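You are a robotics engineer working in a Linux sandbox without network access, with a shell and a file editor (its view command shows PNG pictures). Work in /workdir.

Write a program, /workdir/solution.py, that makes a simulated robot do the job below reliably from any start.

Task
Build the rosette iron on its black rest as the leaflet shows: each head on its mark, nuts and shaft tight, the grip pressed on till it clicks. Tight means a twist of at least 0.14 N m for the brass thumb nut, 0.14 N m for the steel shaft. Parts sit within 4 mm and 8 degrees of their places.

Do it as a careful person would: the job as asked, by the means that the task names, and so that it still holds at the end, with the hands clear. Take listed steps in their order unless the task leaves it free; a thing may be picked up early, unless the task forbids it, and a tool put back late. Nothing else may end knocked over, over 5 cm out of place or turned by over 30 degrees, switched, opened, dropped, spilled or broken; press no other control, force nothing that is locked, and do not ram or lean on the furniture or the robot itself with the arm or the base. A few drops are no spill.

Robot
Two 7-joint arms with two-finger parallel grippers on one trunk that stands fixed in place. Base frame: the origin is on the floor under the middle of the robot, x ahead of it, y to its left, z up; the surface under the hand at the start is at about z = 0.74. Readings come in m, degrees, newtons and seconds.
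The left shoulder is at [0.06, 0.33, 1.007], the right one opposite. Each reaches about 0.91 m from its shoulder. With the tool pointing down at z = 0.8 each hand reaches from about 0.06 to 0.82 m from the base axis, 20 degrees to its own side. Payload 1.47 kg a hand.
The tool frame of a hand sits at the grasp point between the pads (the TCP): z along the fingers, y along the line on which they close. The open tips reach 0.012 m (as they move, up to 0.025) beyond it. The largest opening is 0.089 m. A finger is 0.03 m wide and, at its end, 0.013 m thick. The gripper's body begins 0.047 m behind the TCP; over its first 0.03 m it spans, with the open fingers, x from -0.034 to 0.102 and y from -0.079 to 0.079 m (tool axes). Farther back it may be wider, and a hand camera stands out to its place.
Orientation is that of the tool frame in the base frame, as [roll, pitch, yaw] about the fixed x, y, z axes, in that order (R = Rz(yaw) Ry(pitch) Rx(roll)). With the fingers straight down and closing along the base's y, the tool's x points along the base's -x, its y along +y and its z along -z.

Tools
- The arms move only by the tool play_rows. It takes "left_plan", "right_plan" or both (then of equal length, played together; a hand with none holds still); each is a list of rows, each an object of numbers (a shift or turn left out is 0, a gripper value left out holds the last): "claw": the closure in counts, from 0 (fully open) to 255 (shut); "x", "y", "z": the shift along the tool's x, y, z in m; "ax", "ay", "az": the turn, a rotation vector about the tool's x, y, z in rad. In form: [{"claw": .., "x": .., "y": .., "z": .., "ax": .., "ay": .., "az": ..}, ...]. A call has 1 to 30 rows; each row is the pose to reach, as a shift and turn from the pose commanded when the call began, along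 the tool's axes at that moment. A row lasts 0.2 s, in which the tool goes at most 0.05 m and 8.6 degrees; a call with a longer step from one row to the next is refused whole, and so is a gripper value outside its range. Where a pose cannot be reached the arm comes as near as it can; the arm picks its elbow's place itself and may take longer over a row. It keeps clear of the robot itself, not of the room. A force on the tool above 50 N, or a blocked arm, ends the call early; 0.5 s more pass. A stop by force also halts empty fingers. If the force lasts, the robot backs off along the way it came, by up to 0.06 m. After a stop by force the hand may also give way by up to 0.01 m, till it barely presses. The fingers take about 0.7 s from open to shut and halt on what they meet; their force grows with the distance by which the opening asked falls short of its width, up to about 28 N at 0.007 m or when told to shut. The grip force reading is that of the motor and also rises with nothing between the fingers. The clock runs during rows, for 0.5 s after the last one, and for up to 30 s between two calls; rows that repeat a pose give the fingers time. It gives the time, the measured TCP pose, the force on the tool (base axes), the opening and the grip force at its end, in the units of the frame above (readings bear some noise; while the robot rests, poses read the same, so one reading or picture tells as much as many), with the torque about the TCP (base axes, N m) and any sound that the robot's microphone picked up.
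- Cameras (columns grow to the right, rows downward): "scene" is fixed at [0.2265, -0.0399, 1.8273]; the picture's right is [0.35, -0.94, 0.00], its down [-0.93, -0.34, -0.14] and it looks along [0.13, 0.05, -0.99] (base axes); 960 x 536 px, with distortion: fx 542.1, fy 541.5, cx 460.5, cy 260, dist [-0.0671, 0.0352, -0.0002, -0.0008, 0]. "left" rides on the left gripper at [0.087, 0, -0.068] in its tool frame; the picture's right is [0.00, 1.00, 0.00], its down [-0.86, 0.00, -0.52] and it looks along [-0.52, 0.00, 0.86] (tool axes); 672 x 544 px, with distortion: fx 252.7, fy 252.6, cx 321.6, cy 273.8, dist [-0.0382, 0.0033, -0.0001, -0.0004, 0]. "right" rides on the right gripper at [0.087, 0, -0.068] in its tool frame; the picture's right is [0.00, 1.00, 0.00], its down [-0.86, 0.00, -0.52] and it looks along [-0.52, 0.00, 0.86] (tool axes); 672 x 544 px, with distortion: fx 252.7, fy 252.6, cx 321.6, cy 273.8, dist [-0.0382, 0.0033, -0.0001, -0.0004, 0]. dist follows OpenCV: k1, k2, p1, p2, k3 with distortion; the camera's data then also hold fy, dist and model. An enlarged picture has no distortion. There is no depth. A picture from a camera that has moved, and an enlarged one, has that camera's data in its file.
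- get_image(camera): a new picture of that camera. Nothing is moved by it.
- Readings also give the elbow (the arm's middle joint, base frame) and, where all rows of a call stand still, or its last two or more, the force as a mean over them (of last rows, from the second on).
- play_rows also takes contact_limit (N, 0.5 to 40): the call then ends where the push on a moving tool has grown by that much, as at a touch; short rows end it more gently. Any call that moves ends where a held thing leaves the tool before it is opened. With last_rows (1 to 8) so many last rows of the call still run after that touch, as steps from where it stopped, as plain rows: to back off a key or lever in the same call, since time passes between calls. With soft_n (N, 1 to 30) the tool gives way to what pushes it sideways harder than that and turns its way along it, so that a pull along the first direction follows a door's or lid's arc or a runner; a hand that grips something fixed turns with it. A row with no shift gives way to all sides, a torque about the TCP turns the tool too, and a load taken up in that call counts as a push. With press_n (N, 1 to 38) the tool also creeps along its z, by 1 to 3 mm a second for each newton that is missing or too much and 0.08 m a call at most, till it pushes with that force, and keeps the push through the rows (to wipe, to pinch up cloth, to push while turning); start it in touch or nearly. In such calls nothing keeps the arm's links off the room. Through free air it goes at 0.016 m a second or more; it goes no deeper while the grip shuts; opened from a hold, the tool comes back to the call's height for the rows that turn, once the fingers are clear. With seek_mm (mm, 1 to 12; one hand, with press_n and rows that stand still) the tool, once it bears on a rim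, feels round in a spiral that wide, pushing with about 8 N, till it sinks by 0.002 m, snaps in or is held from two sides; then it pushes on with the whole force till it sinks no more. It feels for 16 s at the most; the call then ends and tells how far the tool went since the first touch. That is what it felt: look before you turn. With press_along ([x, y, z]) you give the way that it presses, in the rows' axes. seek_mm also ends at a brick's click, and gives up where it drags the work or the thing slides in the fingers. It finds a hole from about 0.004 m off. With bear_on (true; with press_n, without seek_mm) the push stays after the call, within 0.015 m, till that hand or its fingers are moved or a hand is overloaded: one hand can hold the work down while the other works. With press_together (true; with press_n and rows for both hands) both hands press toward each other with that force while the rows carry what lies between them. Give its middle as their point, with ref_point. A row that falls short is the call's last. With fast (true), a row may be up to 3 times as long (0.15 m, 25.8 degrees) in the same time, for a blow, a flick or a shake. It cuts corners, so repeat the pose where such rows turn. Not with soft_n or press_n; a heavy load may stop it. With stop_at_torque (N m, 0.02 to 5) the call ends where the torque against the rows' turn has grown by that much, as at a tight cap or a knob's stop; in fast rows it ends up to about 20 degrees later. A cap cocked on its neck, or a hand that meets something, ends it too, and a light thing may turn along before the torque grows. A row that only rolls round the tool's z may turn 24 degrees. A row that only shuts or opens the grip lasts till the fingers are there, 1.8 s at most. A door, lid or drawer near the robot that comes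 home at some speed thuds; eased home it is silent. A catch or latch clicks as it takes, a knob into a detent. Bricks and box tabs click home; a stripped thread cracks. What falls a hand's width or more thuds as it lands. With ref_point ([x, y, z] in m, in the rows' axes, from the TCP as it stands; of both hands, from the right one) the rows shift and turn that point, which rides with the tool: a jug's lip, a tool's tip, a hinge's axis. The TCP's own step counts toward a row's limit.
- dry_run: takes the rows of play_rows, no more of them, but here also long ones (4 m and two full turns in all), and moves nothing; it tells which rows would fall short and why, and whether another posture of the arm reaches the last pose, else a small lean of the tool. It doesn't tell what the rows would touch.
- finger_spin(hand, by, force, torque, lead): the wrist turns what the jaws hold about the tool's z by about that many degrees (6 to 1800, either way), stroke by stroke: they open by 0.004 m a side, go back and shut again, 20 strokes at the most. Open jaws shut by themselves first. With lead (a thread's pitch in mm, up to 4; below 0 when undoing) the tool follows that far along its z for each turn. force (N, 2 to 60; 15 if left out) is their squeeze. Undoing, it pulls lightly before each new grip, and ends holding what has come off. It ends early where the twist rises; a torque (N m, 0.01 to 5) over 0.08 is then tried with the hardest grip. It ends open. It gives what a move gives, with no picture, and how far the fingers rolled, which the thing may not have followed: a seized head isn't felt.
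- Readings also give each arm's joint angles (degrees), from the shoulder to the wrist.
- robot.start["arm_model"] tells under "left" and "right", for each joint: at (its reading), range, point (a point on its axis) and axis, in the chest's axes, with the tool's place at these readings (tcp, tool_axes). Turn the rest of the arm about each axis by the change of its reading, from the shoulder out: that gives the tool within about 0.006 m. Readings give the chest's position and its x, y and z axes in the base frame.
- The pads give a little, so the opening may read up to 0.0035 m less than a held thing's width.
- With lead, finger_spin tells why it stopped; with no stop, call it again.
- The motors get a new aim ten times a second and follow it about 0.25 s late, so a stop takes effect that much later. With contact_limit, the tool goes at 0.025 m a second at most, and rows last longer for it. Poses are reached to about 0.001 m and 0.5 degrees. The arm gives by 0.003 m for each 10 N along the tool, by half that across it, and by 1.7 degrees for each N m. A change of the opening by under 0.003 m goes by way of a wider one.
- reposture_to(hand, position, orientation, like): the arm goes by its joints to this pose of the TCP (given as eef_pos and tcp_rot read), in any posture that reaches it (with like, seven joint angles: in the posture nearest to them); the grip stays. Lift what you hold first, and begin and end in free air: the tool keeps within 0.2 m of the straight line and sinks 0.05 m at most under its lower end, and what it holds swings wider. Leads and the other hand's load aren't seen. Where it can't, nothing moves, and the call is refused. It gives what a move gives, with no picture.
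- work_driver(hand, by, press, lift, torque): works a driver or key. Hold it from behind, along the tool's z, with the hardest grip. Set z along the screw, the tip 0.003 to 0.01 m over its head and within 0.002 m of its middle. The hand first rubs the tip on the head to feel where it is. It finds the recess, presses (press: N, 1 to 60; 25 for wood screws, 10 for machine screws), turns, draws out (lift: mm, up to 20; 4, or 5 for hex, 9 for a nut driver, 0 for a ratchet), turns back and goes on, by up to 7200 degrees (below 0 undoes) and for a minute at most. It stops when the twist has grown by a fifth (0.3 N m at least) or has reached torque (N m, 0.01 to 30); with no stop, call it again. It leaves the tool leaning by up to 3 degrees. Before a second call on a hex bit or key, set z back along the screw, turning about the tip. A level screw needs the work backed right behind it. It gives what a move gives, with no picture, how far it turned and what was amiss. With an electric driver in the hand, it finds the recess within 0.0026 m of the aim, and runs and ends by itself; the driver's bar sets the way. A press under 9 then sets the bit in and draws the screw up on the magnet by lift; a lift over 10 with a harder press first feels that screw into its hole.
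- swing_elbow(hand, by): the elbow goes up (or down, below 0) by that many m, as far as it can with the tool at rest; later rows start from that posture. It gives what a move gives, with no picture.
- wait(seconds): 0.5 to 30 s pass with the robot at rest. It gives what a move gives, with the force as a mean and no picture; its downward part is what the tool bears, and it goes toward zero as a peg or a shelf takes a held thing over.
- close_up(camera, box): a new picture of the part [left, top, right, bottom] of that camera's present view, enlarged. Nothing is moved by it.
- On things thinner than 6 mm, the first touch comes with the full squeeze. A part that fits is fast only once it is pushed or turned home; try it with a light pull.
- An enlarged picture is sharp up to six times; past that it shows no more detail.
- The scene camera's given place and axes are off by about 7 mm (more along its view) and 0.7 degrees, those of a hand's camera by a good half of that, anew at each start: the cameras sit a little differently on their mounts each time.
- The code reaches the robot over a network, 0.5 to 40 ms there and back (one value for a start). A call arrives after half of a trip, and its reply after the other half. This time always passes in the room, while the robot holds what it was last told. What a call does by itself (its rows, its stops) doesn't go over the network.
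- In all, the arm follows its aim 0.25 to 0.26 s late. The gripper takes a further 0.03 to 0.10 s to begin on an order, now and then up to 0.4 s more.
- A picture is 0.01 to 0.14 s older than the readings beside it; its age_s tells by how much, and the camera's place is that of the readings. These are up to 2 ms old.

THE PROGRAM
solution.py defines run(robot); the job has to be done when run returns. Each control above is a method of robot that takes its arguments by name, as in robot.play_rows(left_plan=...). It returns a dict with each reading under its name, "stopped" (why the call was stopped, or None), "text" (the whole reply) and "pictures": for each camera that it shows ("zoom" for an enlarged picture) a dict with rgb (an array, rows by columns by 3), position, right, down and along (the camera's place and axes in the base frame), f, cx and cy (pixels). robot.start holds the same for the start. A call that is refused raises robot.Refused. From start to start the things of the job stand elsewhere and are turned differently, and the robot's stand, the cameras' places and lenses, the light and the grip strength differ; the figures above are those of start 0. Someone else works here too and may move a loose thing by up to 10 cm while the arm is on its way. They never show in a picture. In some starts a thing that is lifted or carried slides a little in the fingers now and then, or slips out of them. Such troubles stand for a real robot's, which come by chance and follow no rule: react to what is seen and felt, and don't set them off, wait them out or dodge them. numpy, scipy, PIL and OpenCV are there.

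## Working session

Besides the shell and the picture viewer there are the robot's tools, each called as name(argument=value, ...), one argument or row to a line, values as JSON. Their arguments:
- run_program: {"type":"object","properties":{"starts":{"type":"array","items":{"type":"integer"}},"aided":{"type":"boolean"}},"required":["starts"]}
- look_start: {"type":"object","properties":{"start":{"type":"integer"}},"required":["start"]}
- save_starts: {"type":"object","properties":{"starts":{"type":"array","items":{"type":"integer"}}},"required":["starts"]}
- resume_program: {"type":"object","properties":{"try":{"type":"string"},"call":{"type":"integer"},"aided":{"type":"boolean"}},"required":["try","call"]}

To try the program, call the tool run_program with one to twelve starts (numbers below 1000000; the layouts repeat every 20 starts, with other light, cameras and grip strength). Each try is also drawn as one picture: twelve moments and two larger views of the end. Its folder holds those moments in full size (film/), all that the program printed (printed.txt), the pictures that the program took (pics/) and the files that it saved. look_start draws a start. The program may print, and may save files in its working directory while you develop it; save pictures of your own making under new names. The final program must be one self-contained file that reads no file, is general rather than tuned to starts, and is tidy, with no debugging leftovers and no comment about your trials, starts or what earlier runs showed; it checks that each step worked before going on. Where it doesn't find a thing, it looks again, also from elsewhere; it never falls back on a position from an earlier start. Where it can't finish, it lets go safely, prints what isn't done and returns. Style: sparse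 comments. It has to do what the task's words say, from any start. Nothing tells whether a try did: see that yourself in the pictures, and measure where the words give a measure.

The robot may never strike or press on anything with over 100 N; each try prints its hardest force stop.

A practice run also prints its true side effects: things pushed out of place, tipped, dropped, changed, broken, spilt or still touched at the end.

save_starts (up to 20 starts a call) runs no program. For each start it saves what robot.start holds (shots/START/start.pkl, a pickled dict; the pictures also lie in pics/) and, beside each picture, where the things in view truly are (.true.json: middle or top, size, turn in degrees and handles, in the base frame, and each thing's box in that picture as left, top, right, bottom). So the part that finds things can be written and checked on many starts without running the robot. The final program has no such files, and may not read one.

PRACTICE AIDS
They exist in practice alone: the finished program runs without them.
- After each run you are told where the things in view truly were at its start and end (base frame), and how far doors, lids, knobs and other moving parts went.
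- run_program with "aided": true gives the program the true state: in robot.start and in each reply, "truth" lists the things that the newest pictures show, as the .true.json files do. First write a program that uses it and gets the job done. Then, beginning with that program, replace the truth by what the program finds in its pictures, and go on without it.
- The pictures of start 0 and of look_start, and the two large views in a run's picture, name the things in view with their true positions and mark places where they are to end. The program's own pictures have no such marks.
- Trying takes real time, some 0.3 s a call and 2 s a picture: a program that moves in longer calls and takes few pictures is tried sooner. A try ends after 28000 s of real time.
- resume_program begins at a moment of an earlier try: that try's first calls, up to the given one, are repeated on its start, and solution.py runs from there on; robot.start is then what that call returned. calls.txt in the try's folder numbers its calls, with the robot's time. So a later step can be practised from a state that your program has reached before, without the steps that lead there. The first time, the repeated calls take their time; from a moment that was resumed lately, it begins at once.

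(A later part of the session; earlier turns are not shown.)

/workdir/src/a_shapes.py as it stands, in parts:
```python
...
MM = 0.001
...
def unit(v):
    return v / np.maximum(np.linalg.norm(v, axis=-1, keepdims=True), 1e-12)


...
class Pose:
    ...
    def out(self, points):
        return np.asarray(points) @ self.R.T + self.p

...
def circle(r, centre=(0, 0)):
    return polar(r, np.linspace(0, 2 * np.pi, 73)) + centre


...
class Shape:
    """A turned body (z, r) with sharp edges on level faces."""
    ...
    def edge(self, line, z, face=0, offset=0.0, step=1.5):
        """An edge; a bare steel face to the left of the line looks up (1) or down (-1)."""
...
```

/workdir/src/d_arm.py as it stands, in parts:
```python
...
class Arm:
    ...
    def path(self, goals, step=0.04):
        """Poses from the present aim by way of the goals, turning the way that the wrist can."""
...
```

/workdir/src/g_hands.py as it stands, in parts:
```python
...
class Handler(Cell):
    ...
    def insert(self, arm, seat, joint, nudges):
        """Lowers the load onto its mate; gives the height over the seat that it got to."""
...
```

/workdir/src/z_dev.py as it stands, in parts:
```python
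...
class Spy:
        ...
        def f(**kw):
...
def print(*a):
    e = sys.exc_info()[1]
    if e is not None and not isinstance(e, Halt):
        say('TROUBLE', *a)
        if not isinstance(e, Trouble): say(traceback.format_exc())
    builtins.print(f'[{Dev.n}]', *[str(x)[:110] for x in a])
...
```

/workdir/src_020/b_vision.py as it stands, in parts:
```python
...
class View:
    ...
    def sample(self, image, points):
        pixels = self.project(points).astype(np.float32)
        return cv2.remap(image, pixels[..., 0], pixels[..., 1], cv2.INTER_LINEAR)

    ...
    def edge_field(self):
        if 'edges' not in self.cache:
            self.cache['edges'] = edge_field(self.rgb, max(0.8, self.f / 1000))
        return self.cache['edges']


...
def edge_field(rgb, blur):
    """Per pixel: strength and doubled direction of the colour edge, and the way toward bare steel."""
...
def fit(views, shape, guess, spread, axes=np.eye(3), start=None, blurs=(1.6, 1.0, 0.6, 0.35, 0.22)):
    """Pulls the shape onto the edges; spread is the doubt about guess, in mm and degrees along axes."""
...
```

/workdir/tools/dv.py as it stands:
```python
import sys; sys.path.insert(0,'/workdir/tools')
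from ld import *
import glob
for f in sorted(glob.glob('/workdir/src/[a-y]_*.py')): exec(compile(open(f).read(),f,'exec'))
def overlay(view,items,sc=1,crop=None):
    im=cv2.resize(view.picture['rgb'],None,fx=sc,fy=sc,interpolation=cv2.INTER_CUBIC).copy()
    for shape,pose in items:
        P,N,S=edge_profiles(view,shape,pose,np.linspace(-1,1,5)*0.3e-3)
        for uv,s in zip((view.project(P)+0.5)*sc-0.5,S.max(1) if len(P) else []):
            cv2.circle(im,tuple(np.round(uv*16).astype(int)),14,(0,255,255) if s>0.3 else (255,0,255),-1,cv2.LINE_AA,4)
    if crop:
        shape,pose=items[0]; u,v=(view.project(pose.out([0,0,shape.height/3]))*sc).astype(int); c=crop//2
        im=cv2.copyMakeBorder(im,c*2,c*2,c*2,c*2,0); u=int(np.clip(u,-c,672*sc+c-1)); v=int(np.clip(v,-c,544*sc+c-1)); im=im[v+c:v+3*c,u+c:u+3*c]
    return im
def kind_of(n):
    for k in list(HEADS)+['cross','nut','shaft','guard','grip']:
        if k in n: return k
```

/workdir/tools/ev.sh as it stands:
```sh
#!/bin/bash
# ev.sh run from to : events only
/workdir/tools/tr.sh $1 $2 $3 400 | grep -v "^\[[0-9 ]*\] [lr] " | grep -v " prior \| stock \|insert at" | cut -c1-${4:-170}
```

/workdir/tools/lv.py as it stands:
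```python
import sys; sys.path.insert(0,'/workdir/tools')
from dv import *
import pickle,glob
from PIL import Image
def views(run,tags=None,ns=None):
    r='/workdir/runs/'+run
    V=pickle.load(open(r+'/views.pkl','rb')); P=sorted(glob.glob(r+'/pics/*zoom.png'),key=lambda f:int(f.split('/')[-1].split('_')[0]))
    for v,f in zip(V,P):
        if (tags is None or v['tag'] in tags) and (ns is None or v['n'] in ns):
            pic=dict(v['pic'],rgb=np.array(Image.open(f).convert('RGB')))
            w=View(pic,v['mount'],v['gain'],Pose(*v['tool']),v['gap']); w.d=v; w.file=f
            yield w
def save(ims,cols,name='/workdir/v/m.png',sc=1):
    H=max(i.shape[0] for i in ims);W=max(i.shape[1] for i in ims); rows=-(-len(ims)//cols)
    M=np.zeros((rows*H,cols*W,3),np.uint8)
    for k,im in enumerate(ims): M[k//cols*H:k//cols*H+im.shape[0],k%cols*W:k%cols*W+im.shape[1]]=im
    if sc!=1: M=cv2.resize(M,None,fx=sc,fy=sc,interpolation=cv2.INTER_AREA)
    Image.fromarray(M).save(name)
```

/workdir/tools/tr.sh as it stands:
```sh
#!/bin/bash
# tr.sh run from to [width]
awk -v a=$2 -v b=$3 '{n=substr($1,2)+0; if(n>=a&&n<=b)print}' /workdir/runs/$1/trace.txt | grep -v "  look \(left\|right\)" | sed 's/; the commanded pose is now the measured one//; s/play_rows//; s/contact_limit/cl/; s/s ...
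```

run_program(
  starts=[71,72,75,76,77,63],
  aided=true,
)

```text
start 71: the program ran to its end; ended at 1234 s after 670 calls; force stops 0; side effects: none; picture: runs/022_start71/film.png
truly, at the start (base frame, m): star head middle [0.541, 0.029, 0.773], turned -130.0 degrees; heart head middle [0.575, 0.191, 0.773], turned 74.0 degrees; wheel head middle [0.371, 0.319, 0.778], turned 138.0 degrees; flower head middle [0.428, 0.127, 0.778], turned 71.0 degrees; steel cross middle [0.373, -0.225, 0.763], turned 8.0 degrees; copper splash guard middle [0.689, -0.369, 0.745], turned -7.0 degrees; brass thumb nut middle [0.379, -0.486, 0.746], turned -79.0 degrees; brass thumb nut middle [0.541, -0.255, 0.754], turned 109.0 degrees; brass thumb nut middle [0.486, -0.198, 0.754], turned 74.0 degrees; brass thumb nut middle [0.52, -0.488, 0.746], turned -115.0 degrees; steel shaft middle [0.516, -0.293, 0.799], turned -94.0 degrees; wooden grip middle [0.408, -0.382, 0.79], turned 35.0 degrees; yellow mould pin middle [0.496, -0.556, 0.78], turned -90.0 degrees; short mould wall middle [0.422, -0.575, 0.779], turned -90.0 degrees; yellow mould pin middle [0.496, -0.605, 0.78], turned -90.0 degrees; long mould wall middle [0.37, -0.63, 0.779], turned -90.0 degrees
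truly, at the end (base frame, m): star head middle [0.363, -0.022, 0.782], turned -162.0 degrees; heart head middle [0.355, -0.101, 0.782], turned -88.0 degrees; wheel head middle [0.44, -0.1, 0.782], turned 90.0 degrees; flower head middle [0.44, -0.021, 0.782], turned 90.0 degrees; steel cross middle [0.401, -0.06, 0.81], turned 0.0 degrees; copper splash guard middle [0.402, -0.061, 0.866], turned 122.0 degrees; brass thumb nut middle [0.44, -0.1, 0.805], turned -28.0 degrees; brass thumb nut middle [0.36, -0.101, 0.805], turned 123.0 degrees; brass thumb nut middle [0.362, -0.02, 0.805], turned 87.0 degrees; brass thumb nut middle [0.44, -0.021, 0.805], turned -80.0 degrees; steel shaft middle [0.401, -0.06, 0.864], turned -50.0 degrees; wooden grip middle [0.401, -0.06, 0.914], turned 80.0 degrees; yellow mould pin middle [0.496, -0.556, 0.78], turned -90.0 degrees; short mould wall middle [0.422, -0.575, 0.779], turned -90.0 degrees; yellow mould pin middle [0.496, -0.605, 0.78], turned -90.0 degrees; yellow mould pin middle [0.496, -0.655, 0.78], turned -90.0 degrees
[285] a nut on the star head: the fingers met something beside the nut
[670] The iron is built.
[670] t 1233.8 calls 670 cpu 145

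start 72: the program ran to its end; ended at 1040 s after 534 calls; force stops 0; side effects: none; picture: runs/022_start72/film.png
truly, at the start (base frame, m): star head middle [0.58, 0.387, 0.778], turned 60.0 degrees; heart head middle [0.368, 0.481, 0.773], turned 130.0 degrees; wheel head middle [0.384, 0.334, 0.776], turned 43.0 degrees; flower head middle [0.612, 0.19, 0.773], turned -140.0 degrees; steel cross middle [0.475, -0.155, 0.763], turned -90.0 degrees; copper splash guard middle [0.704, -0.185, 0.745], turned 102.0 degrees; brass thumb nut middle [0.6, 0.079, 0.746], turned 68.0 degrees; brass thumb nut middle [0.391, -0.318, 0.746], turned 104.0 degrees; brass thumb nut middle [0.441, -0.306, 0.746], turned 138.0 degrees; brass thumb nut middle [0.568, 0.039, 0.746], turned -93.0 degrees; steel shaft middle [0.585, -0.143, 0.799], turned -90.0 degrees; wooden grip middle [0.334, -0.162, 0.782], turned 157.0 degrees; green silicone mat middle [0.5, 0.357, 0.742], turned -83.0 degrees; green drying board middle [0.485, -0.155, 0.759], turned -90.0 degrees; black iron rest middle [0.45, 0.09, 0.746], turned -90.0 degrees
truly, at the end (base frame, m): star head middle [0.409, 0.13, 0.782], turned 56.0 degrees; heart head middle [0.406, 0.049, 0.782], turned -92.0 degrees; wheel head middle [0.49, 0.05, 0.782], turned 48.0 degrees; flower head middle [0.49, 0.13, 0.782], turned -149.0 degrees; steel cross middle [0.451, 0.09, 0.81], turned -90.0 degrees; copper splash guard middle [0.452, 0.09, 0.866], turned 131.0 degrees; brass thumb nut middle [0.49, 0.13, 0.805], turned 73.0 degrees; brass thumb nut middle [0.49, 0.05, 0.805], turned 118.0 degrees; brass thumb nut middle [0.411, 0.049, 0.805], turned 116.0 degrees; brass thumb nut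 middle [0.411, 0.129, 0.805], turned -123.0 degrees; steel shaft middle [0.451, 0.09, 0.864], turned -58.0 degrees; wooden grip middle [0.451, 0.09, 0.914], turned 178.0 degrees; short mould wall middle [0.472, -0.425, 0.779], turned -90.0 degrees; yellow mould pin middle [0.546, -0.406, 0.78], turned -90.0 degrees; long mould wall middle [0.42, -0.48, 0.779], turned -90.0 degrees; yellow mould pin middle [0.546, -0.455, 0.78], turned -90.0 degrees
[534] The iron is built.
[534] t 1039.7 calls 534 cpu 111

start 75: the program ran to its end; ended at 1098 s after 498 calls; force stops 0; side effects: none; picture: runs/022_start75/film.png
truly, at the start (base frame, m): star head middle [0.519, 0.311, 0.778], turned 135.0 degrees; heart head middle [0.673, 0.177, 0.773], turned -87.0 degrees; wheel head middle [0.396, 0.501, 0.777], turned 152.0 degrees; flower head middle [0.67, 0.455, 0.773], turned -88.0 degrees; steel cross middle [0.367, -0.117, 0.763], turned 120.0 degrees; copper splash guard middle [0.709, -0.14, 0.745], turned 155.0 degrees; brass thumb nut middle [0.416, 0.006, 0.754], turned -155.0 degrees; brass thumb nut middle [0.499, -0.01, 0.754], turned 55.0 degrees; brass thumb nut middle [0.331, 0.096, 0.746], turned -76.0 degrees; brass thumb nut middle [0.49, -0.288, 0.746], turned 15.0 degrees; steel shaft middle [0.585, -0.093, 0.799], turned -90.0 degrees; wooden grip middle [0.401, -0.268, 0.782], turned -109.0 degrees; green silicone mat middle [0.452, 0.399, 0.742], turned -90.0 degrees; green drying board middle [0.485, -0.105, 0.759], turned -90.0 degrees; yellow mould pin middle [0.546, -0.356, 0.78], turned -90.0 degrees; short mould wall middle [0.472, -0.375, 0.779], turned -90.0 degrees
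truly, at the end (base frame, m): star head middle [0.407, 0.179, 0.782], turned 127.0 degrees; heart head middle [0.407, 0.101, 0.782], turned -91.0 degrees; wheel head middle [0.491, 0.101, 0.782], turned 136.0 degrees; flower head middle [0.49, 0.181, 0.782], turned -90.0 degrees; steel cross middle [0.451, 0.14, 0.81], turned -179.0 degrees; copper splash guard middle [0.45, 0.14, 0.866], turned 125.0 degrees; brass thumb nut middle [0.409, 0.18, 0.805], turned -143.0 degrees; brass thumb nut middle [0.491, 0.101, 0.805], turned 53.0 degrees; brass thumb nut middle [0.49, 0.181, 0.805], turned -62.0 degrees; brass thumb nut middle [0.412, 0.101, 0.805], turned 39.0 degrees; steel shaft middle [0.451, 0.14, 0.864], turned -54.0 degrees; wooden grip middle [0.451, 0.14, 0.914], turned -64.0 degrees; short mould wall middle [0.472, -0.375, 0.779], turned -90.0 degrees; yellow mould pin middle [0.546, -0.356, 0.78], turned -90.0 degrees; long mould wall middle [0.42, -0.43, 0.779], turned -90.0 degrees; yellow mould pin middle [0.546, -0.405, 0.78], turned -90.0 degrees
[498] The iron is built.
[498] t 1097.8 calls 498 cpu 163

start 76: the program ran to its end; ended at 1116 s after 535 calls; force stops 0; side effects: none; picture: runs/022_start76/film.png
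truly, at the start (base frame, m): star head middle [0.672, 0.318, 0.773], turned -125.0 degrees; heart head middle [0.531, 0.407, 0.778], turned 23.0 degrees; wheel head middle [0.651, 0.152, 0.773], turned -107.0 degrees; flower head middle [0.388, 0.379, 0.778], turned -154.0 degrees; steel cross middle [0.511, -0.187, 0.763], turned 180.0 degrees; copper splash guard middle [0.75, -0.255, 0.745], turned 25.0 degrees; brass thumb nut middle [0.559, -0.328, 0.746], turned -53.0 degrees; brass thumb nut middle [0.613, -0.29, 0.746], turned 111.0 degrees; brass thumb nut middle [0.393, 0.089, 0.746], turned 111.0 degrees; brass thumb nut middle [0.369, -0.296, 0.746], turned 68.0 degrees; steel shaft middle [0.622, -0.133, 0.799], turned -90.0 degrees; wooden grip middle [0.701, 0.224, 0.782], turned 16.0 degrees; green drying board middle [0.522, -0.145, 0.759], turned -90.0 degrees; black iron rest middle [0.5, 0.09, 0.746], turned -90.0 degrees; green silicone mat middle [0.488, 0.321, 0.742], turned -77.0 degrees; yellow mould pin middle [0.596, -0.406, 0.78], turned -90.0 degrees
truly, at the end (base frame, m): star head middle [0.461, 0.126, 0.782], turned -162.0 degrees; heart head middle [0.455, 0.05, 0.782], turned -89.0 degrees; wheel head middle [0.54, 0.05, 0.782], turned -88.0 degrees; flower head middle [0.54, 0.129, 0.782], turned -149.0 degrees; steel cross middle [0.499, 0.089, 0.81], turned 180.0 degrees; copper splash guard middle [0.499, 0.088, 0.866], turned 111.0 degrees; brass thumb nut middle [0.46, 0.05, 0.805], turned -41.0 degrees; brass thumb nut middle [0.54, 0.05, 0.805], turned 125.0 degrees; brass thumb nut middle [0.54, 0.129, 0.805], turned 108.0 degrees; brass thumb nut middle [0.46, 0.129, 0.805], turned 79.0 degrees; steel shaft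 middle [0.499, 0.089, 0.864], turned -62.0 degrees; wooden grip middle [0.499, 0.089, 0.914], turned 0.0 degrees; short mould wall middle [0.522, -0.425, 0.779], turned -90.0 degrees; long mould wall middle [0.42, -0.48, 0.779], turned -90.0 degrees; long mould wall middle [0.47, -0.48, 0.779], turned -90.0 degrees; yellow mould pin middle [0.596, -0.406, 0.78], turned -90.0 degrees
[82] the wheel head on its mark: the wheel is not where it was
[535] The iron is built.
[535] t 1115.6 calls 535 cpu 149

start 77: the program ran to its end; ended at 1853 s after 799 calls; force stops 0; side effects: none; picture: runs/022_start77/film.png
truly, at the start (base frame, m): star head middle [0.606, -0.048, 0.773], turned 174.0 degrees; heart head middle [0.398, 0.381, 0.773], turned -45.0 degrees; wheel head middle [0.631, 0.116, 0.773], turned 155.0 degrees; flower head middle [0.498, 0.25, 0.778], turned -14.0 degrees; steel cross middle [0.469, -0.193, 0.763], turned 54.0 degrees; copper splash guard middle [0.645, -0.36, 0.75], turned -79.0 degrees; brass thumb nut middle [0.613, -0.184, 0.754], turned 133.0 degrees; brass thumb nut middle [0.457, -0.429, 0.746], turned 81.0 degrees; brass thumb nut middle [0.348, -0.2, 0.754], turned -31.0 degrees; brass thumb nut middle [0.413, -0.3, 0.754], turned 77.0 degrees; steel shaft middle [0.585, -0.243, 0.799], turned -90.0 degrees; wooden grip middle [0.337, 0.052, 0.782], turned 103.0 degrees; green drying board middle [0.485, -0.255, 0.759], turned -90.0 degrees; green silicone mat middle [0.449, 0.187, 0.742], turned -91.0 degrees; yellow mould pin middle [0.546, -0.505, 0.78], turned -90.0 degrees; black iron rest middle [0.45, -0.01, 0.746], turned -90.0 degrees
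truly, at the end (base frame, m): star head middle [0.411, 0.028, 0.782], turned -163.0 degrees; heart head middle [0.404, -0.05, 0.782], turned -92.0 degrees; wheel head middle [0.49, -0.05, 0.782], turned 132.0 degrees; flower head middle [0.491, 0.029, 0.782], turned -32.0 degrees; steel cross middle [0.451, -0.01, 0.81], turned 89.0 degrees; copper splash guard middle [0.722, -0.369, 0.745], turned 145.0 degrees; brass thumb nut middle [0.409, -0.05, 0.805], turned 130.0 degrees; brass thumb nut middle [0.49, -0.05, 0.805], turned 106.0 degrees; brass thumb nut middle [0.41, 0.031, 0.805], turned -20.0 degrees; brass thumb nut middle [0.491, 0.029, 0.805], turned 77.0 degrees; steel shaft middle [0.451, -0.01, 0.864], turned -56.0 degrees; wooden grip middle [0.337, 0.052, 0.782], turned 103.0 degrees; short mould wall middle [0.472, -0.525, 0.779], turned -90.0 degrees; yellow mould pin middle [0.546, -0.505, 0.78], turned -90.0 degrees; long mould wall middle [0.42, -0.58, 0.779], turned -90.0 degrees; yellow mould pin middle [0.546, -0.555, 0.78], turned -90.0 degrees
[111] the heart head on its mark: the heart is not where it was
[150] a nut on the flower head: the fingers met something beside the nut
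[351] a nut on the heart head: the fingers met something beside the nut
[505] the guard on the shaft: the guard slipped
[633] the guard on the shaft: the guard could not be taken upright
[686] the guard on the shaft: something is in the way of the guard
[693] the guard on the shaft: something is in the way of the guard
[698] the guard on the shaft: something is in the way of the guard
[703] the guard on the shaft: something is in the way of the guard
[757] the guard on the shaft: the right hand cannot get at the guard
[761] the guard on the shaft: the right hand cannot get at the guard
[769] the guard on the shaft: the right hand cannot get at the guard
[773] the guard on the shaft: the right hand cannot get at the guard
[777] the guard on the shaft: the right hand cannot get at the guard
[781] the guard on the shaft: the right hand cannot get at the guard
[789] the guard on the shaft: the left hand cannot get at the guard
[798] the guard on the shaft: the right hand cannot get at the guard
[799] Not done: the guard on the shaft; the grip on the shaft; the grip pressed home.
[799] t 1853.3 calls 799 cpu 431

start 63: the program ran to its end; ended at 437 s after 216 calls; force stops 0; side effects: none; picture: runs/022_start63/film.png
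truly, at the start (base frame, m): star head middle [0.466, 0.361, 0.778], turned 46.0 degrees; heart head middle [0.66, 0.415, 0.773], turned -162.0 degrees; wheel head middle [0.492, 0.528, 0.773], turned 123.0 degrees; flower head middle [0.348, 0.302, 0.776], turned 116.0 degrees; steel cross middle [0.475, -0.105, 0.763], turned -90.0 degrees; copper splash guard middle [0.529, -0.269, 0.745], turned 41.0 degrees; brass thumb nut middle [0.372, 0.023, 0.75], turned -178.0 degrees; brass thumb nut middle [0.429, -0.183, 0.754], turned -179.0 degrees; brass thumb nut middle [0.551, -0.185, 0.754], turned -32.0 degrees; brass thumb nut middle [0.667, -0.176, 0.746], turned -91.0 degrees; steel shaft middle [0.585, -0.093, 0.799], turned -90.0 degrees; wooden grip middle [0.587, 0.108, 0.782], turned 126.0 degrees; green drying board middle [0.485, -0.105, 0.759], turned -90.0 degrees; green silicone mat middle [0.486, 0.352, 0.742], turned -102.0 degrees; black iron rest middle [0.45, 0.14, 0.746], turned -90.0 degrees; yellow mould pin middle [0.546, -0.356, 0.78], turned -90.0 degrees
truly, at the end (base frame, m): star head middle [0.407, 0.181, 0.782], turned 54.0 degrees; heart head middle [0.405, 0.099, 0.782], turned -90.0 degrees; wheel head middle [0.49, 0.1, 0.782], turned 90.0 degrees; flower head middle [0.49, 0.18, 0.782], turned 149.0 degrees; steel cross middle [0.45, 0.139, 0.81], turned -89.0 degrees; copper splash guard middle [0.529, -0.269, 0.745], turned 41.0 degrees; brass thumb nut middle [0.39, -0.07, 0.754], turned -98.0 degrees; brass thumb nut middle [0.429, -0.183, 0.754], turned -179.0 degrees; brass thumb nut middle [0.551, -0.185, 0.754], turned -32.0 degrees; brass thumb nut middle [0.49, 0.18, 0.805], turned -71.0 degrees; steel shaft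 middle [0.585, -0.093, 0.799], turned -90.0 degrees; wooden grip middle [0.587, 0.108, 0.782], turned 126.0 degrees; green drying board middle [0.485, -0.105, 0.759], turned -90.0 degrees; black iron rest middle [0.45, 0.14, 0.746], turned -90.0 degrees; short mould wall middle [0.472, -0.375, 0.779], turned -90.0 degrees; yellow mould pin middle [0.546, -0.356, 0.78], turned -90.0 degrees
[113] the cross on the studs: the cross slipped
[201] a nut on the star head: the left arm did not get through: it fell short
[202] a nut on the star head: the left arm did not get through: it fell short
[203] a nut on the star head: the left arm did not get through: it fell short
[204] a nut on the star head: the left arm did not get through: it fell short
[205] a nut on the star head: the left arm did not get through: it fell short
[206] a nut on the star head: the left arm did not get through: it fell short
[207] a nut on the star head: the left arm did not get through: it fell short
[208] a nut on the star head: the left arm did not get through: it fell short
[209] a nut on the star head: the left arm did not get through: it fell short
[210] a nut on the star head: the left arm did not get through: it fell short
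[211] a nut on the star head: the left arm did not get through: it fell short
[212] a nut on the star head: the left arm did not get through: it fell short
[213] a nut on the star head: the left arm did not get through: it fell short
[214] a nut on the star head: the left arm did not get through: it fell short
[216] Not done: a nut on the star head; the nut on the star head tight; a nut on the wheel head; the nut on the whee
[216] t 436.7 calls 216 cpu 124
```

```bash
cd /workdir; tools/tr.sh 022_start63 178 203 330 | grep -v " prior \| stock "
```

```text
[178 372] HEAD flower l 0.5 [151.0, 51.0]
[179 374] l 7 [489.9 179.4 829. ] [179.9, 0.2, -61.0] F [0.9, 0.5, 0.8] Mz -0.02 gap 0.0305 q [-1, 10, 21, 130, -6, 41, -38] 
[180 381] l 29 {'stop_at_torque': 0.2} [490.8 179.8 827. ] [179.9, -0.2, -169.2] F [-2.0, 1.6, 5.8] Mz 0.11 gap 0.0203 q [-13, 12, 32, 130, -10, 41, -143] 
[181 382] l 2 [490.2 179.9 827.9] [179.9, -0.2, -169.3] F [-0.5, 0.9, -0.4] Mz -0.03 gap 0.0311 q [-13, 11, 32, 130, -9, 41, -143] 
[182 384] l 7 [489.3 179.2 828.5] [179.8, 0.0, -61.4] F [0.2, -0.3, 0.0] Mz 0.04 gap 0.0311 q [-1, 10, 20, 130, -5, 40, -38] 
[183 387] l 29 {'stop_at_torque': 0.2} [489.7 178.9 827.6] [179.7, 0.1, -70.8] F [1.3, -0.2, 0.1] Mz -0.02 gap 0.0203 q [-2, 10, 21, 130, -6, 40, -47] stop 6 : the torque grew by the amount asked
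[184 388] l 2 [489.7 178.9 827.6] [179.7, 0.1, -70.8] F [-0.9, 0.3, -0.6] Mz 0.0 gap 0.0308 q [-2, 10, 21, 130, -6, 40, -47] 
[185 390] l 16 {'stop_at_torque': 0.2} [490.1 180. 827.5] [179.8, 0.1, -73.1] F [-0.4, -0.5, 0.0] Mz -0.01 gap 0.0206 q [-2, 10, 21, 130, -6, 40, -50] stop 6 : the torque grew by the amount asked
[186 391] l 2 [490.5 180.2 827.6] [179.8, 0.1, -73.2] F [0.1, 0.0, 0.0] Mz -0.02 gap 0.0308 q [-2, 10, 21, 130, -6, 40, -50] 
[187 391] HEAD flower l -1.3 [149.0, -71.0]
[188 392] l 4 [490.4 180. 858.4] [179.8, 0.1, -73.2] F [0.4, -0.6, 0.6] Mz 0.04 gap 0.0308 q [-2, 7, 22, 129, -3, 45, -52] 
[188 392] DONE flower nut cpu 113
[188 392] STEP place star nut
[189 395] l 8 [375.5 65.6 953.5] [-180.0, 0.1, -89.9] F [0.6, -0.5, 0.1] Mz 0.01 gap 0.0308 q [8, -12, 30, 130, 7, 60, -55] 
[191 399] l 7 [376.3 24.5 815.1] [-180.0, 0.1, -89.9] F [0.3, -0.5, 0.2] Mz 0.0 gap 0.0357 q [11, 10, 33, 134, -9, 38, -39] 
[192 399] measure nut [372.5 16.2 749.9] yaw -82.7 tilt 91.3 score 0.33 ERR [ 0.4 -0.8 -0.2] tyaw 0.0 ttilt 90
[193 406] l 4 [372.2 38.1 818.1] [-179.9, -13.2, -89.1] F [0.0, -0.2, 0.4] Mz -0.02 gap 0.0357 q [2, 4, 38, 144, 18, 25, -65] 
[194 409] l 12 {'cl': 4} [372.5 27.1 771.2] [-180.0, -13.2, -89.1] F [0.3, 0.5, -0.2] Mz 0.0 gap 0.0357 q [7, 14, 34, 144, 8, 16, -58] 
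[195 410] l 1 [372.5 27. 771.2] [-180.0, -13.2, -89.1] F [-0.2, 0.4, -0.3] Mz 0.01 gap 0.0212 q [7, 14, 34, 144, 8, 16, -58] 
[195 410] picked left nut [ 5.7 -0.2 23.2] yaw -179.3 tilt 101.9 lean 13
[196 414] l 14 [391.2 -72.3 828.3] [-179.9, 33.9, -79.7] F [0.3, 0.8, -0.6] Mz -0.02 gap 0.0212 q [36, 50, 32, 74, -32, 98, -8] 
[197 414] hold nut [ 5.2 -0.2 23.7] yaw -179.4 tilt 102.2 score 1.56 ERR [-0.1 -0.2 -1. ] tyaw -0.0 ttilt 43
[198 421] l 29 {'cl': 3} [390.5 -72.7 777. ] [180.0, 33.9, -79.7] F [-0.1, 0.6, 0.9] Mz -0.02 gap 0.0212 q [37, 54, 30, 75, -33, 92, -7] stop 28 : TOUCH got
[199 422] l 1 [390.5 -72.6 777. ] [180.0, 33.9, -79.7] F [0.6, -0.8, -0.1] Mz 0.02 gap 0.0331 q [37, 54, 30, 75, -33, 92, -7] 
[200 423] l 5 [ 397. -106.2 827.4] [-179.9, 33.9, -79.7] F [-0.9, 0.4, 0.4] Mz 0.01 gap 0.0331 q [43, 57, 29, 59, -32, 103, -10] 
[200 423] released nut [389.1 -63.9 754.4] yaw 100.1 tilt 43.9 lean 34
[201 424] l 9 [ 397. -106.2 827.4] [-179.9, 33.9, -79.7] F [1.0, 0.5, 0.0] Mz 0.03 gap 0.0331 q [42, 57, 29, 59, -32, 103, -10] left hand out of reach, approached as far as the arm can: row 1 (row 1: the arm would meet the other arm; short by 0.022 m and 0.0 degrees)
[201 424] TROUBLE a nut on the star head: the left arm did not get through: it fell short
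[201 424] STEP place star nut
[202 425] l 20 [ 397. -106.2 827.4] [-179.9, 33.9, -79.7] F [0.4, -0.5, 0.2] Mz -0.01 gap 0.0331 q [42, 57, 29, 59, -32, 103, -10] left hand out of reach, approached as far as the arm can: row 1 (row 1: the arm would meet the other arm; short by 0.023 m and 0.0 degrees)
[202 425] TROUBLE a nut on the star head: the left arm did not get through: it fell short
[202 425] STEP place star nut
[203 426] l 20 [ 397. -106.2 827.4] [-179.9, 33.9, -79.7] F [0.0, -0.9, -0.3] Mz -0.02 gap 0.0331 q [42, 57, 29, 59, -32, 103, -10] left hand out of reach, approached as far as the arm can: row 1 (row 1: the arm would meet the other arm; short by 0.022 m and 0.0 degrees)
[203 426] TROUBLE a nut on the star head: the left arm did not get through: it fell short
[203 426] STEP place star nut
```

```bash
cd /workdir && tools/ev.sh 022_start77 495 800 170 | grep -v "LOST" | cut -c1-140
```

```text
[500 1042] measure guard [ 486.5 -328.1 758.4] yaw 179.8 tilt 180.0 score 0.52 ERR [-0.5 0.9 0.4] tyaw 0.0 ttilt 180
[504 1053] picked right guard [ 8.1 0.6 15.4] yaw 64.8 tilt 36.1 lean 36
[505 1059] TROUBLE the guard on the shaft: the guard slipped
[508 1063] STEP place guard
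[513 1070] measure guard [ 459. -320.5 759. ] yaw -179.8 tilt 180.0 score 0.52 ERR [-1. 0.5 1. ] tyaw 0.0 ttilt 180
[517 1080] picked right guard [ 9.9 0.6 13.6] yaw 77.6 tilt 35.9 lean 36
[519 1085] hold guard [10.9 0.7 14.1] yaw 78.2 tilt 36.3 score 1.56 ERR [-0.8 0.7 -0.5] tyaw -0.0 ttilt 88
[522 1095] released guard [ 477.2 -260.1 776.4] yaw -141.9 tilt 87.7 lean 56
[529 1105] measure guard [ 504.8 -296.2 759. ] yaw -179.6 tilt 180.0 score 0.54 ERR [-1.2 -0.2 1. ] tyaw -0.0 ttilt 180
[534 1116] picked right guard [10. 0.6 15.4] yaw 115.0 tilt 35.8 lean 36
[536 1122] hold guard [11.2 0.5 15.8] yaw 115.6 tilt 36.1 score 1.52 ERR [-1.2 0.4 -0.8] tyaw 0.0 ttilt 76
[539 1132] released guard [ 457.2 -252.8 778.7] yaw -131.7 tilt 75.7 lean 68
[545 1141] measure guard [ 485. -292.7 758.7] yaw -179.8 tilt 180.0 score 0.52 ERR [-1. 0.3 0.7] tyaw 0.0 ttilt 180
[549 1151] picked right guard [ 8.8 0.6 13.5] yaw 102.4 tilt 36.0 lean 36
[553 1158] hold guard [ 9.7 0.5 14. ] yaw 102.7 tilt 36.5 score 1.58 ERR [-0.8 0.4 -0.6] tyaw -0.0 ttilt 76
[556 1169] released guard [ 428.6 -262.1 776.7] yaw -136.4 tilt 75.6 lean 68
[564 1180] measure guard [ 460.5 -294.4 759. ] yaw -179.7 tilt 180.0 score 0.54 ERR [-0.5 0.6 1. ] tyaw -0.0 ttilt 180
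[570 1192] picked right guard [10.2 0.6 14.3] yaw 115.0 tilt 36.2 lean 36
[572 1197] hold guard [12.4 0.7 14.3] yaw 115.7 tilt 36.3 score 1.51 ERR [-1. 0.3 -1.8] tyaw 0.0 ttilt 88
[577 1209] released guard [ 420.8 -244. 775.4] yaw -136.1 tilt 87.8 lean 56
[584 1219] measure guard [ 445.2 -275.9 758.8] yaw 179.7 tilt 180.0 score 0.54 ERR [-0.8 0.1 0.8] tyaw -0.0 ttilt 180
[588 1230] picked right guard [ 8.2 0.6 15.5] yaw 102.5 tilt 35.9 lean 36
[590 1235] hold guard [ 8.9 0.6 15.8] yaw 102.6 tilt 36.3 score 1.63 ERR [-1.1 -0. -0.9] tyaw -0.0 ttilt 88
[594 1246] released guard [ 448.6 -213.7 774.8] yaw -133.2 tilt 87.6 lean 56
[603 1258] measure guard [ 475.9 -240. 758.9] yaw -180.0 tilt 180.0 score 0.53 ERR [-1.1 -0. 0.9] tyaw -0.0 ttilt 180
[607 1268] picked right guard [ 8.1 0.6 13.9] yaw 129.0 tilt 35.9 lean 36
[610 1274] hold guard [ 9.3 0.6 14.5] yaw 129.2 tilt 36.3 score 1.49 ERR [-0.6 0.4 -1. ] tyaw 0.0 ttilt 76
[614 1285] released guard [ 408.3 -223.5 777.2] yaw -119.7 tilt 75.7 lean 68
[620 1294] measure guard [ 438.8 -253.8 759. ] yaw -179.8 tilt 180.0 score 0.55 ERR [-1.2 0.2 1. ] tyaw -0.0 ttilt 180
[625 1305] picked right guard [ 8.9 0.6 14.9] yaw 128.8 tilt 36.0 lean 36
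[628 1312] hold guard [10.1 0.5 15.3] yaw 129.3 tilt 36.4 score 1.59 ERR [-0.6 0.4 -0.2] tyaw 0.0 ttilt 88
[631 1321] released guard [ 522.3 -278.2 777.2] yaw 157.7 tilt 87.8 lean 56
[633 1324] TROUBLE the guard on the shaft: the guard could not be taken upright
[633 1324] STEP place guard
[637 1330] measure guard [ 504.8 -311.5 758.9] yaw -179.9 tilt 180.0 score 0.52 ERR [-1.2 0.5 0.9] tyaw -0.0 ttilt 180
[641 1340] picked right guard [ 9.7 0.6 14.7] yaw 64.8 tilt 35.8 lean 36
[644 1349] hold guard [10.5 0.6 15.2] yaw 65.3 tilt 36.4 score 1.20 ERR [-0.4 0.1 -0.5] tyaw 0.0 ttilt 76
[648 1360] released guard [ 669.4 -338.8 770.2] yaw -9.1 tilt 75.1 lean 68
[655 1370] measure guard [ 676.3 -293. 750.6] yaw 179.9 tilt 177.5 score 0.46 ERR [-0.8 1.1 0.6] tyaw -0.0 ttilt 180
[660 1387] picked right guard [-6.9 0.6 17.7] yaw 116.5 tilt 60.1 lean 58
[662 1392] hold guard [-5.9 0.5 20. ] yaw 126.6 tilt 41.8 score 1.80 ERR [-0.8 0.9 0.5] tyaw 0.0 ttilt 95
[664 1395] hold guard [-5.9 0.5 20. ] yaw 126.6 tilt 41.8 score 1.96 ERR [-0.6 0.8 0.3] tyaw -0.0 ttilt 80
[667 1405] released guard [ 677.5 -362.9 776.7] yaw 175.4 tilt 92.0 lean 46
[673 1413] measure guard [ 677.6 -320.1 750.7] yaw -179.7 tilt 180.0 score 0.42 ERR [-0.4 -0.1 0.7] tyaw 0.0 ttilt 180
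[679 1431] picked right guard [-9. 0.6 16. ] yaw 116.7 tilt 60.0 lean 60
[682 1438] hold guard [-10.1 0.7 18.2] yaw 127.6 tilt 39.7 score 1.85 ERR [-0.2 1.7 0.1] tyaw 0.0 ttilt 76
[684 1442] hold guard [-10.1 0.7 18.2] yaw 127.6 tilt 39.7 score 1.87 ERR [-0.8 2.3 0.6] tyaw -0.0 ttilt 72
[686 1451] TROUBLE the guard on the shaft: something is in the way of the guard
[691 1457] hold guard [-10.1 0.7 18.2] yaw 127.6 tilt 39.7 score 1.86 ERR [-0.2 2. 0.3] tyaw 0.0 ttilt 72
[693 1465] TROUBLE the guard on the shaft: something is in the way of the guard
[696 1469] hold guard [-10.1 0.7 18.2] yaw 127.6 tilt 39.8 score 1.86 ERR [-1. 1.8 0.7] tyaw 0.0 ttilt 72
[698 1478] TROUBLE the guard on the shaft: something is in the way of the guard
[701 1481] hold guard [-10. 0.7 18.2] yaw 127.5 tilt 39.8 score 1.80 ERR [-1.1 2.2 1.1] tyaw 0.0 ttilt 72
[703 1490] TROUBLE the guard on the shaft: something is in the way of the guard
[708 1496] hold guard [-8.4 0.6 19. ] yaw 127.7 tilt 39.6 score 1.90 ERR [-0.7 1.5 0.4] tyaw -0.0 ttilt 75
[712 1506] released guard [ 669.5 -338.5 781.7] yaw 177.5 tilt 92.2 lean 48
[714 1509] STEP place guard
[719 1516] measure guard [ 662.5 -292.6 750.1] yaw 179.9 tilt 177.7 score 0.43 ERR [-0.6 0.2 0.1] tyaw 0.0 ttilt 180
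[723 1528] picked right guard [ 8.7 0.6 14.8] yaw 33.5 tilt 29.8 lean 28
[727 1536] hold guard [ 8.8 0.5 14.8] yaw 33.9 tilt 28.3 score 1.55 ERR [-0.4 1.3 -0.1] tyaw -0.0 ttilt 90
[731 1547] released guard [ 627.5 -408.1 768.4] yaw -159.9 tilt 89.4 lean 62
[738 1557] measure guard [ 649.2 -430.9 751.2] yaw 179.9 tilt 180.0 score 0.43 ERR [-0.8 0.1 1.2] tyaw 0.0 ttilt 180
[742 1571] picked right guard [-7.1 0.6 14.9] yaw 97.6 tilt 60.0 lean 60
[744 1576] hold guard [-9.5 0.5 16.3] yaw 101.1 tilt 42.5 score 1.77 ERR [-0.9 2.2 0. ] tyaw -0.0 ttilt 88
[746 1579] hold guard [-9.5 0.5 16.3] yaw 101.2 tilt 42.3 score 1.81 ERR [-0.2 2.5 0.3] tyaw 0.0 ttilt 74
[749 1589] released guard [ 711.3 -414.3 778.6] yaw 172.4 tilt 92.0 lean 45
[757 1600] measure guard [ 721.4 -368.8 742.2] yaw -179.1 tilt 180.0 score 0.44 ERR [-0.6 0.2 -7.8] tyaw 0.0 ttilt 180
[757 1600] TROUBLE the guard on the shaft: the right hand cannot get at the guard
[757 1600] STEP place guard
[761 1628] measure guard [ 721.2 -368.6 741.5] yaw -178.6 tilt 180.0 score 0.45 ERR [-0.8 0.4 -8.5] tyaw 0.0 ttilt 180
[761 1628] TROUBLE the guard on the shaft: the right hand cannot get at the guard
[761 1628] STEP place guard
[769 1668] measure guard [ 721.4 -368.7 742.2] yaw -178.2 tilt 180.0 score 0.43 ERR [-0.6 0.3 -7.8] tyaw 0.0 ttilt 180
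[769 1668] TROUBLE the guard on the shaft: the right hand cannot get at the guard
[769 1668] STEP place guard
[773 1698] measure guard [ 721.1 -368.9 742.4] yaw -178.9 tilt 180.0 score 0.43 ERR [-0.9 0.1 -7.6] tyaw -0.0 ttilt 180
[773 1698] TROUBLE the guard on the shaft: the right hand cannot get at the guard
[773 1698] STEP place guard
[777 1726] measure guard [ 721.2 -368.9 742. ] yaw -178.8 tilt 180.0 score 0.43 ERR [-0.8 0.1 -8. ] tyaw 0.0 ttilt 180
[777 1726] TROUBLE the guard on the shaft: the right hand cannot get at the guard
[777 1726] STEP place guard
[781 1753] measure guard [ 721.5 -368.6 741.8] yaw -179.2 tilt 180.0 score 0.43 ERR [-0.5 0.4 -8.2] tyaw -0.0 ttilt 180
[781 1753] TROUBLE the guard on the shaft: the right hand cannot get at the guard
[781 1753] STEP place guard
[789 1790] measure guard [ 721.5 -370.4 740.5] yaw -179.4 tilt 180.0 score 0.39 ERR [-0.5 -1.4 -9.5] tyaw -0.0 ttilt 180
[789 1790] TROUBLE the guard on the shaft: the left hand cannot get at the guard
[789 1790] STEP place guard
[798 1836] measure guard [ 721.8 -368.9 743.5] yaw -180.0 tilt 174.9 score 0.60 ERR [-0.1 -0.4 -6.5] tyaw 0.0 ttilt 180
[798 1836] TROUBLE the guard on the shaft: the right hand cannot get at the guard
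```

```bash
cd /workdir && tools/tr.sh 022_start77 529 546 260 | grep -v " prior \| stock "; tools/ev.sh 022_start77 0 500 170 | grep -i "guard\|TROUBLE" | cut -c1-150;  cat > /tmp/a.py <<'E'
import sys; sys.path.insert(0,'/workdir/tools')
from lv import *
V=[v for v in views('022_start77') if 529<=v.d['n']<=545 or 755<=v.d['n']<=757]
print([(v.d['n'],v.d['tag']) for v in V])
save([v.picture['rgb'] for v in V[:9]],3,sc=0.7)
E
timeout 100 python3 /tmp/a.py
```

```text
[529 1105] measure guard [ 504.8 -296.2 759. ] yaw -179.6 tilt 180.0 score 0.54 ERR [-1.2 -0.2 1. ] tyaw -0.0 ttilt 180
[530 1110] r 10 [ 521.2 -325. 820.9] [180.0, 35.8, -59.7] F [1.0, -0.4, 0.1] Mz -0.03 gap 0.0754 q [-4, 28, -8, 106, 30, 75, 31] 
[531 1111] r 3 [ 521.2 -325. 820.9] [180.0, 35.8, -59.7] F [0.2, -0.1, 0.1] Mz 0.02 gap 0.0754 q [-4, 28, -8, 106, 30, 75, 31] 
[533 1115] r 14 {'cl': 4} [ 504.9 -296.8 777. ] [180.0, 35.8, -59.7] F [0.2, -0.1, -0.3] Mz -0.02 gap 0.0754 q [-3, 30, -6, 112, 33, 67, 30] 
[534 1116] r 1 [ 505.2 -297. 777.3] [-179.8, 35.8, -59.6] F [0.0, 1.2, 0.3] Mz -0.02 gap 0.053 q [-3, 30, -6, 112, 33, 67, 30] 
[534 1116] picked right guard [10. 0.6 15.4] yaw 115.0 tilt 35.8 lean 36
[535 1122] r 21 [ 444.6 -236.5 831.4] [-179.6, -68.2, -50.0] F [-0.9, -0.9, -0.2] Mz 0.0 gap 0.053 q [12, 18, 34, 143, -82, 80, 158] 
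[536 1122] hold guard [11.2 0.5 15.8] yaw 115.6 tilt 36.1 score 1.52 ERR [-1.2 0.4 -0.8] tyaw 0.0 ttilt 76
[537 1128] r 29 {'cl': 3} [ 445.4 -238.2 774.2] [-179.6, -68.2, -49.9] F [0.1, 0.8, -0.7] Mz 0.0 gap 0.053 q [15, 30, 30, 140, -88, 83, 166] 
[538 1130] r 1 [ 445.4 -238.1 774.3] [-179.6, -68.2, -49.9] F [-0.6, -0.6, 0.1] Mz 0.03 gap 0.0686 q [15, 30, 30, 140, -88, 83, 166] 
[539 1132] r 10 [ 327.5 -100.8 845.5] [-179.6, -68.2, -49.9] F [0.5, -0.1, 0.4] Mz -0.01 gap 0.0686 q [32, 27, 43, 130, -61, 98, 164] 
[539 1132] released guard [ 457.2 -252.8 778.7] yaw -131.7 tilt 75.7 lean 68
[540 1135] r 12 [ 441.8 -234.1 1012.3] [179.9, -0.2, -49.4] F [-0.3, 0.4, -0.3] Mz 0.01 gap 0.0686 q [13, -16, 1, 126, 0, 70, 64] 
[541 1135] LOST guard truth [([0.486, -0.293, 0.753], 180)] known [([0.485, -0.293, 0.757], 4, np.float64(2.13))]
[542 1138] r 4 [ 465.1 -257.9 959.7] [179.9, -0.1, -60.2] F [0.3, 0.4, 0.8] Mz -0.01 gap 0.0686 q [11, -10, 0, 129, 0, 61, 70] 
[544 1141] r 7 [ 487.3 -295.1 816.6] [177.8, 3.5, -60.4] F [0.5, -0.6, -0.8] Mz 0.0 gap 0.0767 q [8, 9, -4, 133, 4, 42, 61] 
[545 1141] measure guard [ 485. -292.7 758.7] yaw -179.8 tilt 180.0 score 0.52 ERR [-1. 0.3 0.7] tyaw 0.0 ttilt 180
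[546 1146] r 11 [ 493.6 -323.7 819.4] [179.8, 36.0, -74.8] F [0.6, -0.8, -0.1] Mz -0.03 gap 0.0767 q [-5, 20, -9, 120, 38, 66, 37] 
[111 190] TROUBLE the heart head on its mark: the heart is not where it was
[150 266] TROUBLE a nut on the flower head: the fingers met something beside the nut
[351 706] TROUBLE a nut on the heart head: the fingers met something beside the nut
[452 945] STEP place guard
[456 951] measure guard [ 644.8 -359.6 752.8] yaw -179.8 tilt 171.3 score 0.57 ERR [-0.9 0.6 -2.2] tyaw -0.0 ttilt 9
[462 967] picked right guard [ 8.8 0.6 14.2] yaw -35.2 tilt 35.8 lean 28
[465 976] hold guard [ 8.4 0.5 13.9] yaw -34.1 tilt 35.7 score 1.24 ERR [ 0.5 -0.8 -0.4] tyaw 0.0 ttilt 93
[468 986] released guard [ 579.9 -308.5 776.1] yaw 34.5 tilt 88.2 lean 56
[470 989] LOST guard truth [([0.565, -0.285, 0.753], 180)] known [([0.564, -0.286, 0.757], 15, np.float64(1.57))]
[476 997] measure guard [ 563.8 -284.9 758.8] yaw -179.7 tilt 180.0 score 0.53 ERR [-1.2 0.1 0.8] tyaw 0.0 ttilt 180
[482 1010] picked right guard [ 9.3 0.6 18.2] yaw 144.5 tilt 36.1 lean 36
[487 1020] hold guard [10.5 0.6 18.6] yaw 144.7 tilt 36.4 score 1.65 ERR [-0. 1.4 -0.5] tyaw -0.0 ttilt 88
[490 1029] released guard [ 506. -295.1 775.5] yaw 158.4 tilt 87.3 lean 56
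[494 1034] LOST guard truth [([0.487, -0.329, 0.753], 180)] known [([0.486, -0.328, 0.757], 6, np.float64(2.02))]
[500 1042] measure guard [ 486.5 -328.1 758.4] yaw 179.8 tilt 180.0 score 0.52 ERR [-0.5 0.9 0.4] tyaw 0.0 ttilt 180
[(529, 'examine'), (532, 'pick'), (536, 'set_down'), (541, 'look_over'), (543, 'look_over'), (545, 'examine'), (757, 'examine')]
```

View /workdir/v/m.png

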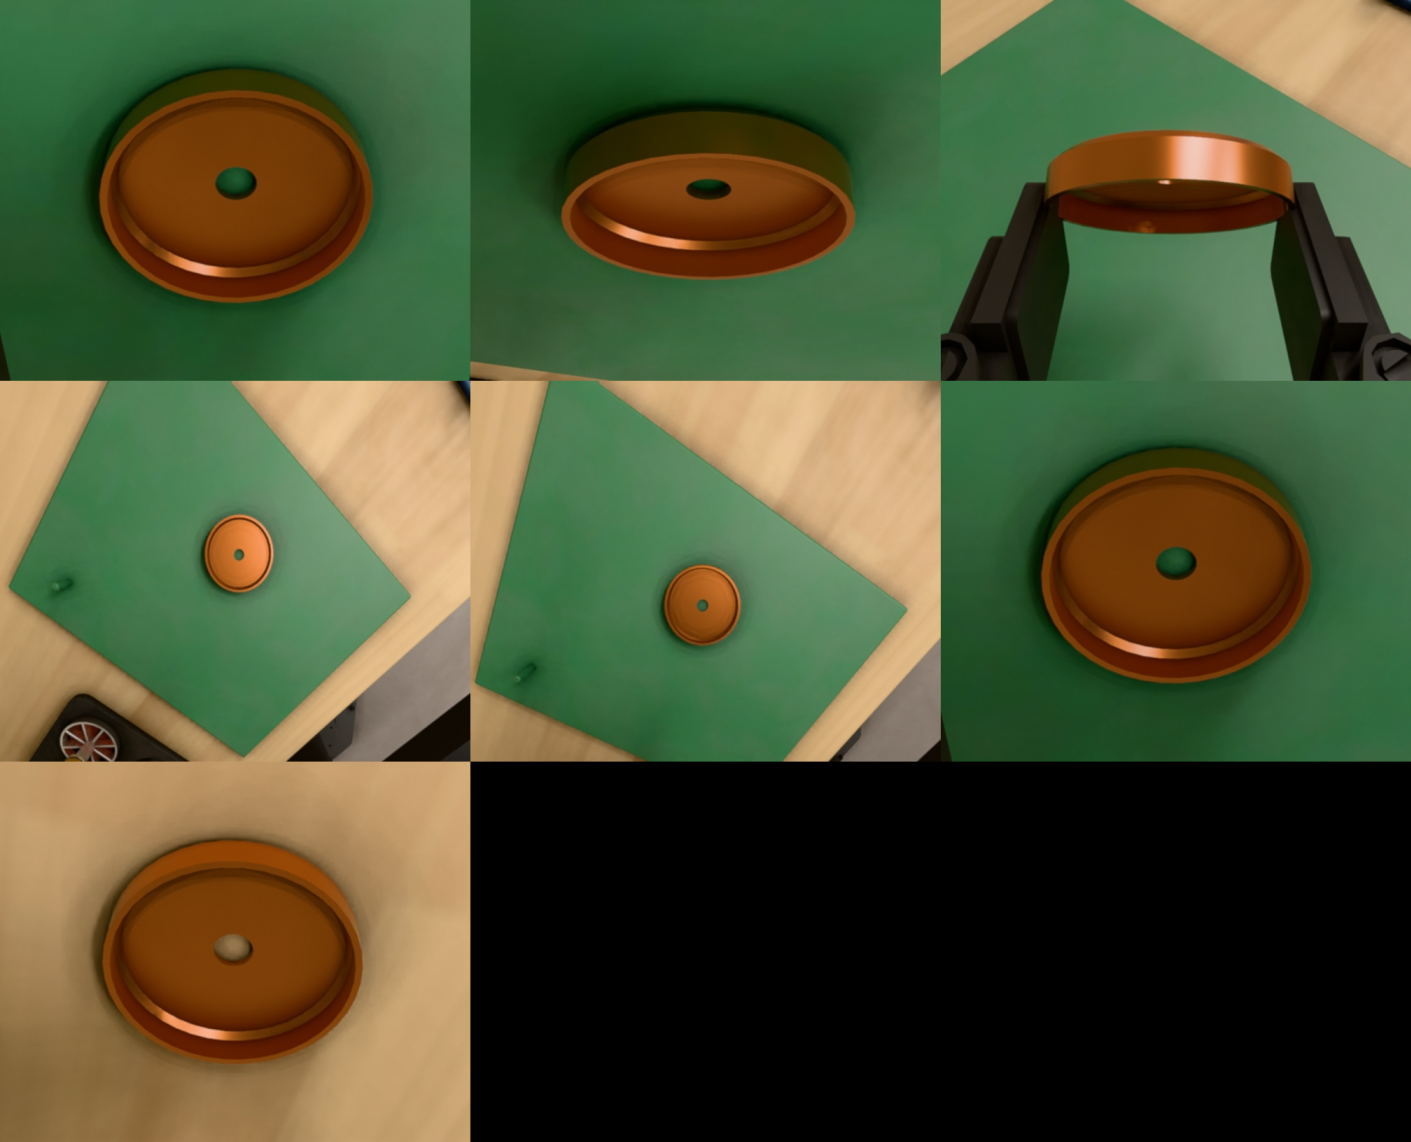

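```bash
cd /workdir && cat > /tmp/a.py <<'E'
import sys; sys.path.insert(0,'/workdir/tools')
from lv import *
V=list(views('022_start77',None,[527,529,532]))
print([(v.d['n'],v.d['tag']) for v in V])
g=Shape([(0,28),(8,28),(10,26)],sides=(0,8)); g.edge(circle(28),0,step=1).edge(circle(28),8,step=1)
pose,s=fit(V,g,Pose([0.5055,-0.296,0.758],np.diag([1.,-1,-1])),(2,2,2,.01,.01,1)); print(pose.p,s)
best=[]
for r in list(np.arange(3.5,5.5,0.1))+list(np.arange(23,28.6,0.1)):
    for z in np.arange(-0.5,10.5,0.25):
        P=pose.out(np.c_[circle(r*MM),np.full(73,z*MM)]); T=unit(np.gradient(P,axis=0)); sc=[]
        for v in V[-2:]:
            N=unit(np.cross(T,v.eye.p-P)); f=v.sample(v.edge_field(),P[:,None])[:,0]; nx,ny=unit(N@v.eye.R[:,:2]).T
            sc.append((np.maximum(f[:,0]*(nx*nx-ny*ny)+f[:,1]*2*nx*ny,0)**2).mean())
        best.append((np.mean(sc),r,z))
best.sort(reverse=True); out=[]
for b in best:
    if all(np.hypot(b[1]-o[1],b[2]-o[2])>0.9 for o in out): out.append(b)
    if len(out)==10: break
print(np.round(out,2))
W=[v for v in views('022_start77',None,range(452,457))]
save([overlay(v,[(g,pose)]) for v in V[-2:]]+[v.picture['rgb'] for v in W],2)
E
timeout 200 python3 /tmp/a.py
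```

```text
[(529, 'examine'), (532, 'pick')]
[ 0.505 -0.296  0.759] 0.6533232247076096
[[ 0.79  4.4   8.  ]
 [ 0.74 28.    0.  ]
 [ 0.59 26.4   0.  ]
 [ 0.25 28.    8.  ]
 [ 0.22 26.5   6.5 ]
 [ 0.21 27.2  -0.5 ]
 [ 0.21 24.9   8.  ]
 [ 0.2  28.6   0.75]
 [ 0.2  27.2   0.5 ]
 [ 0.2   3.6   9.25]]
```

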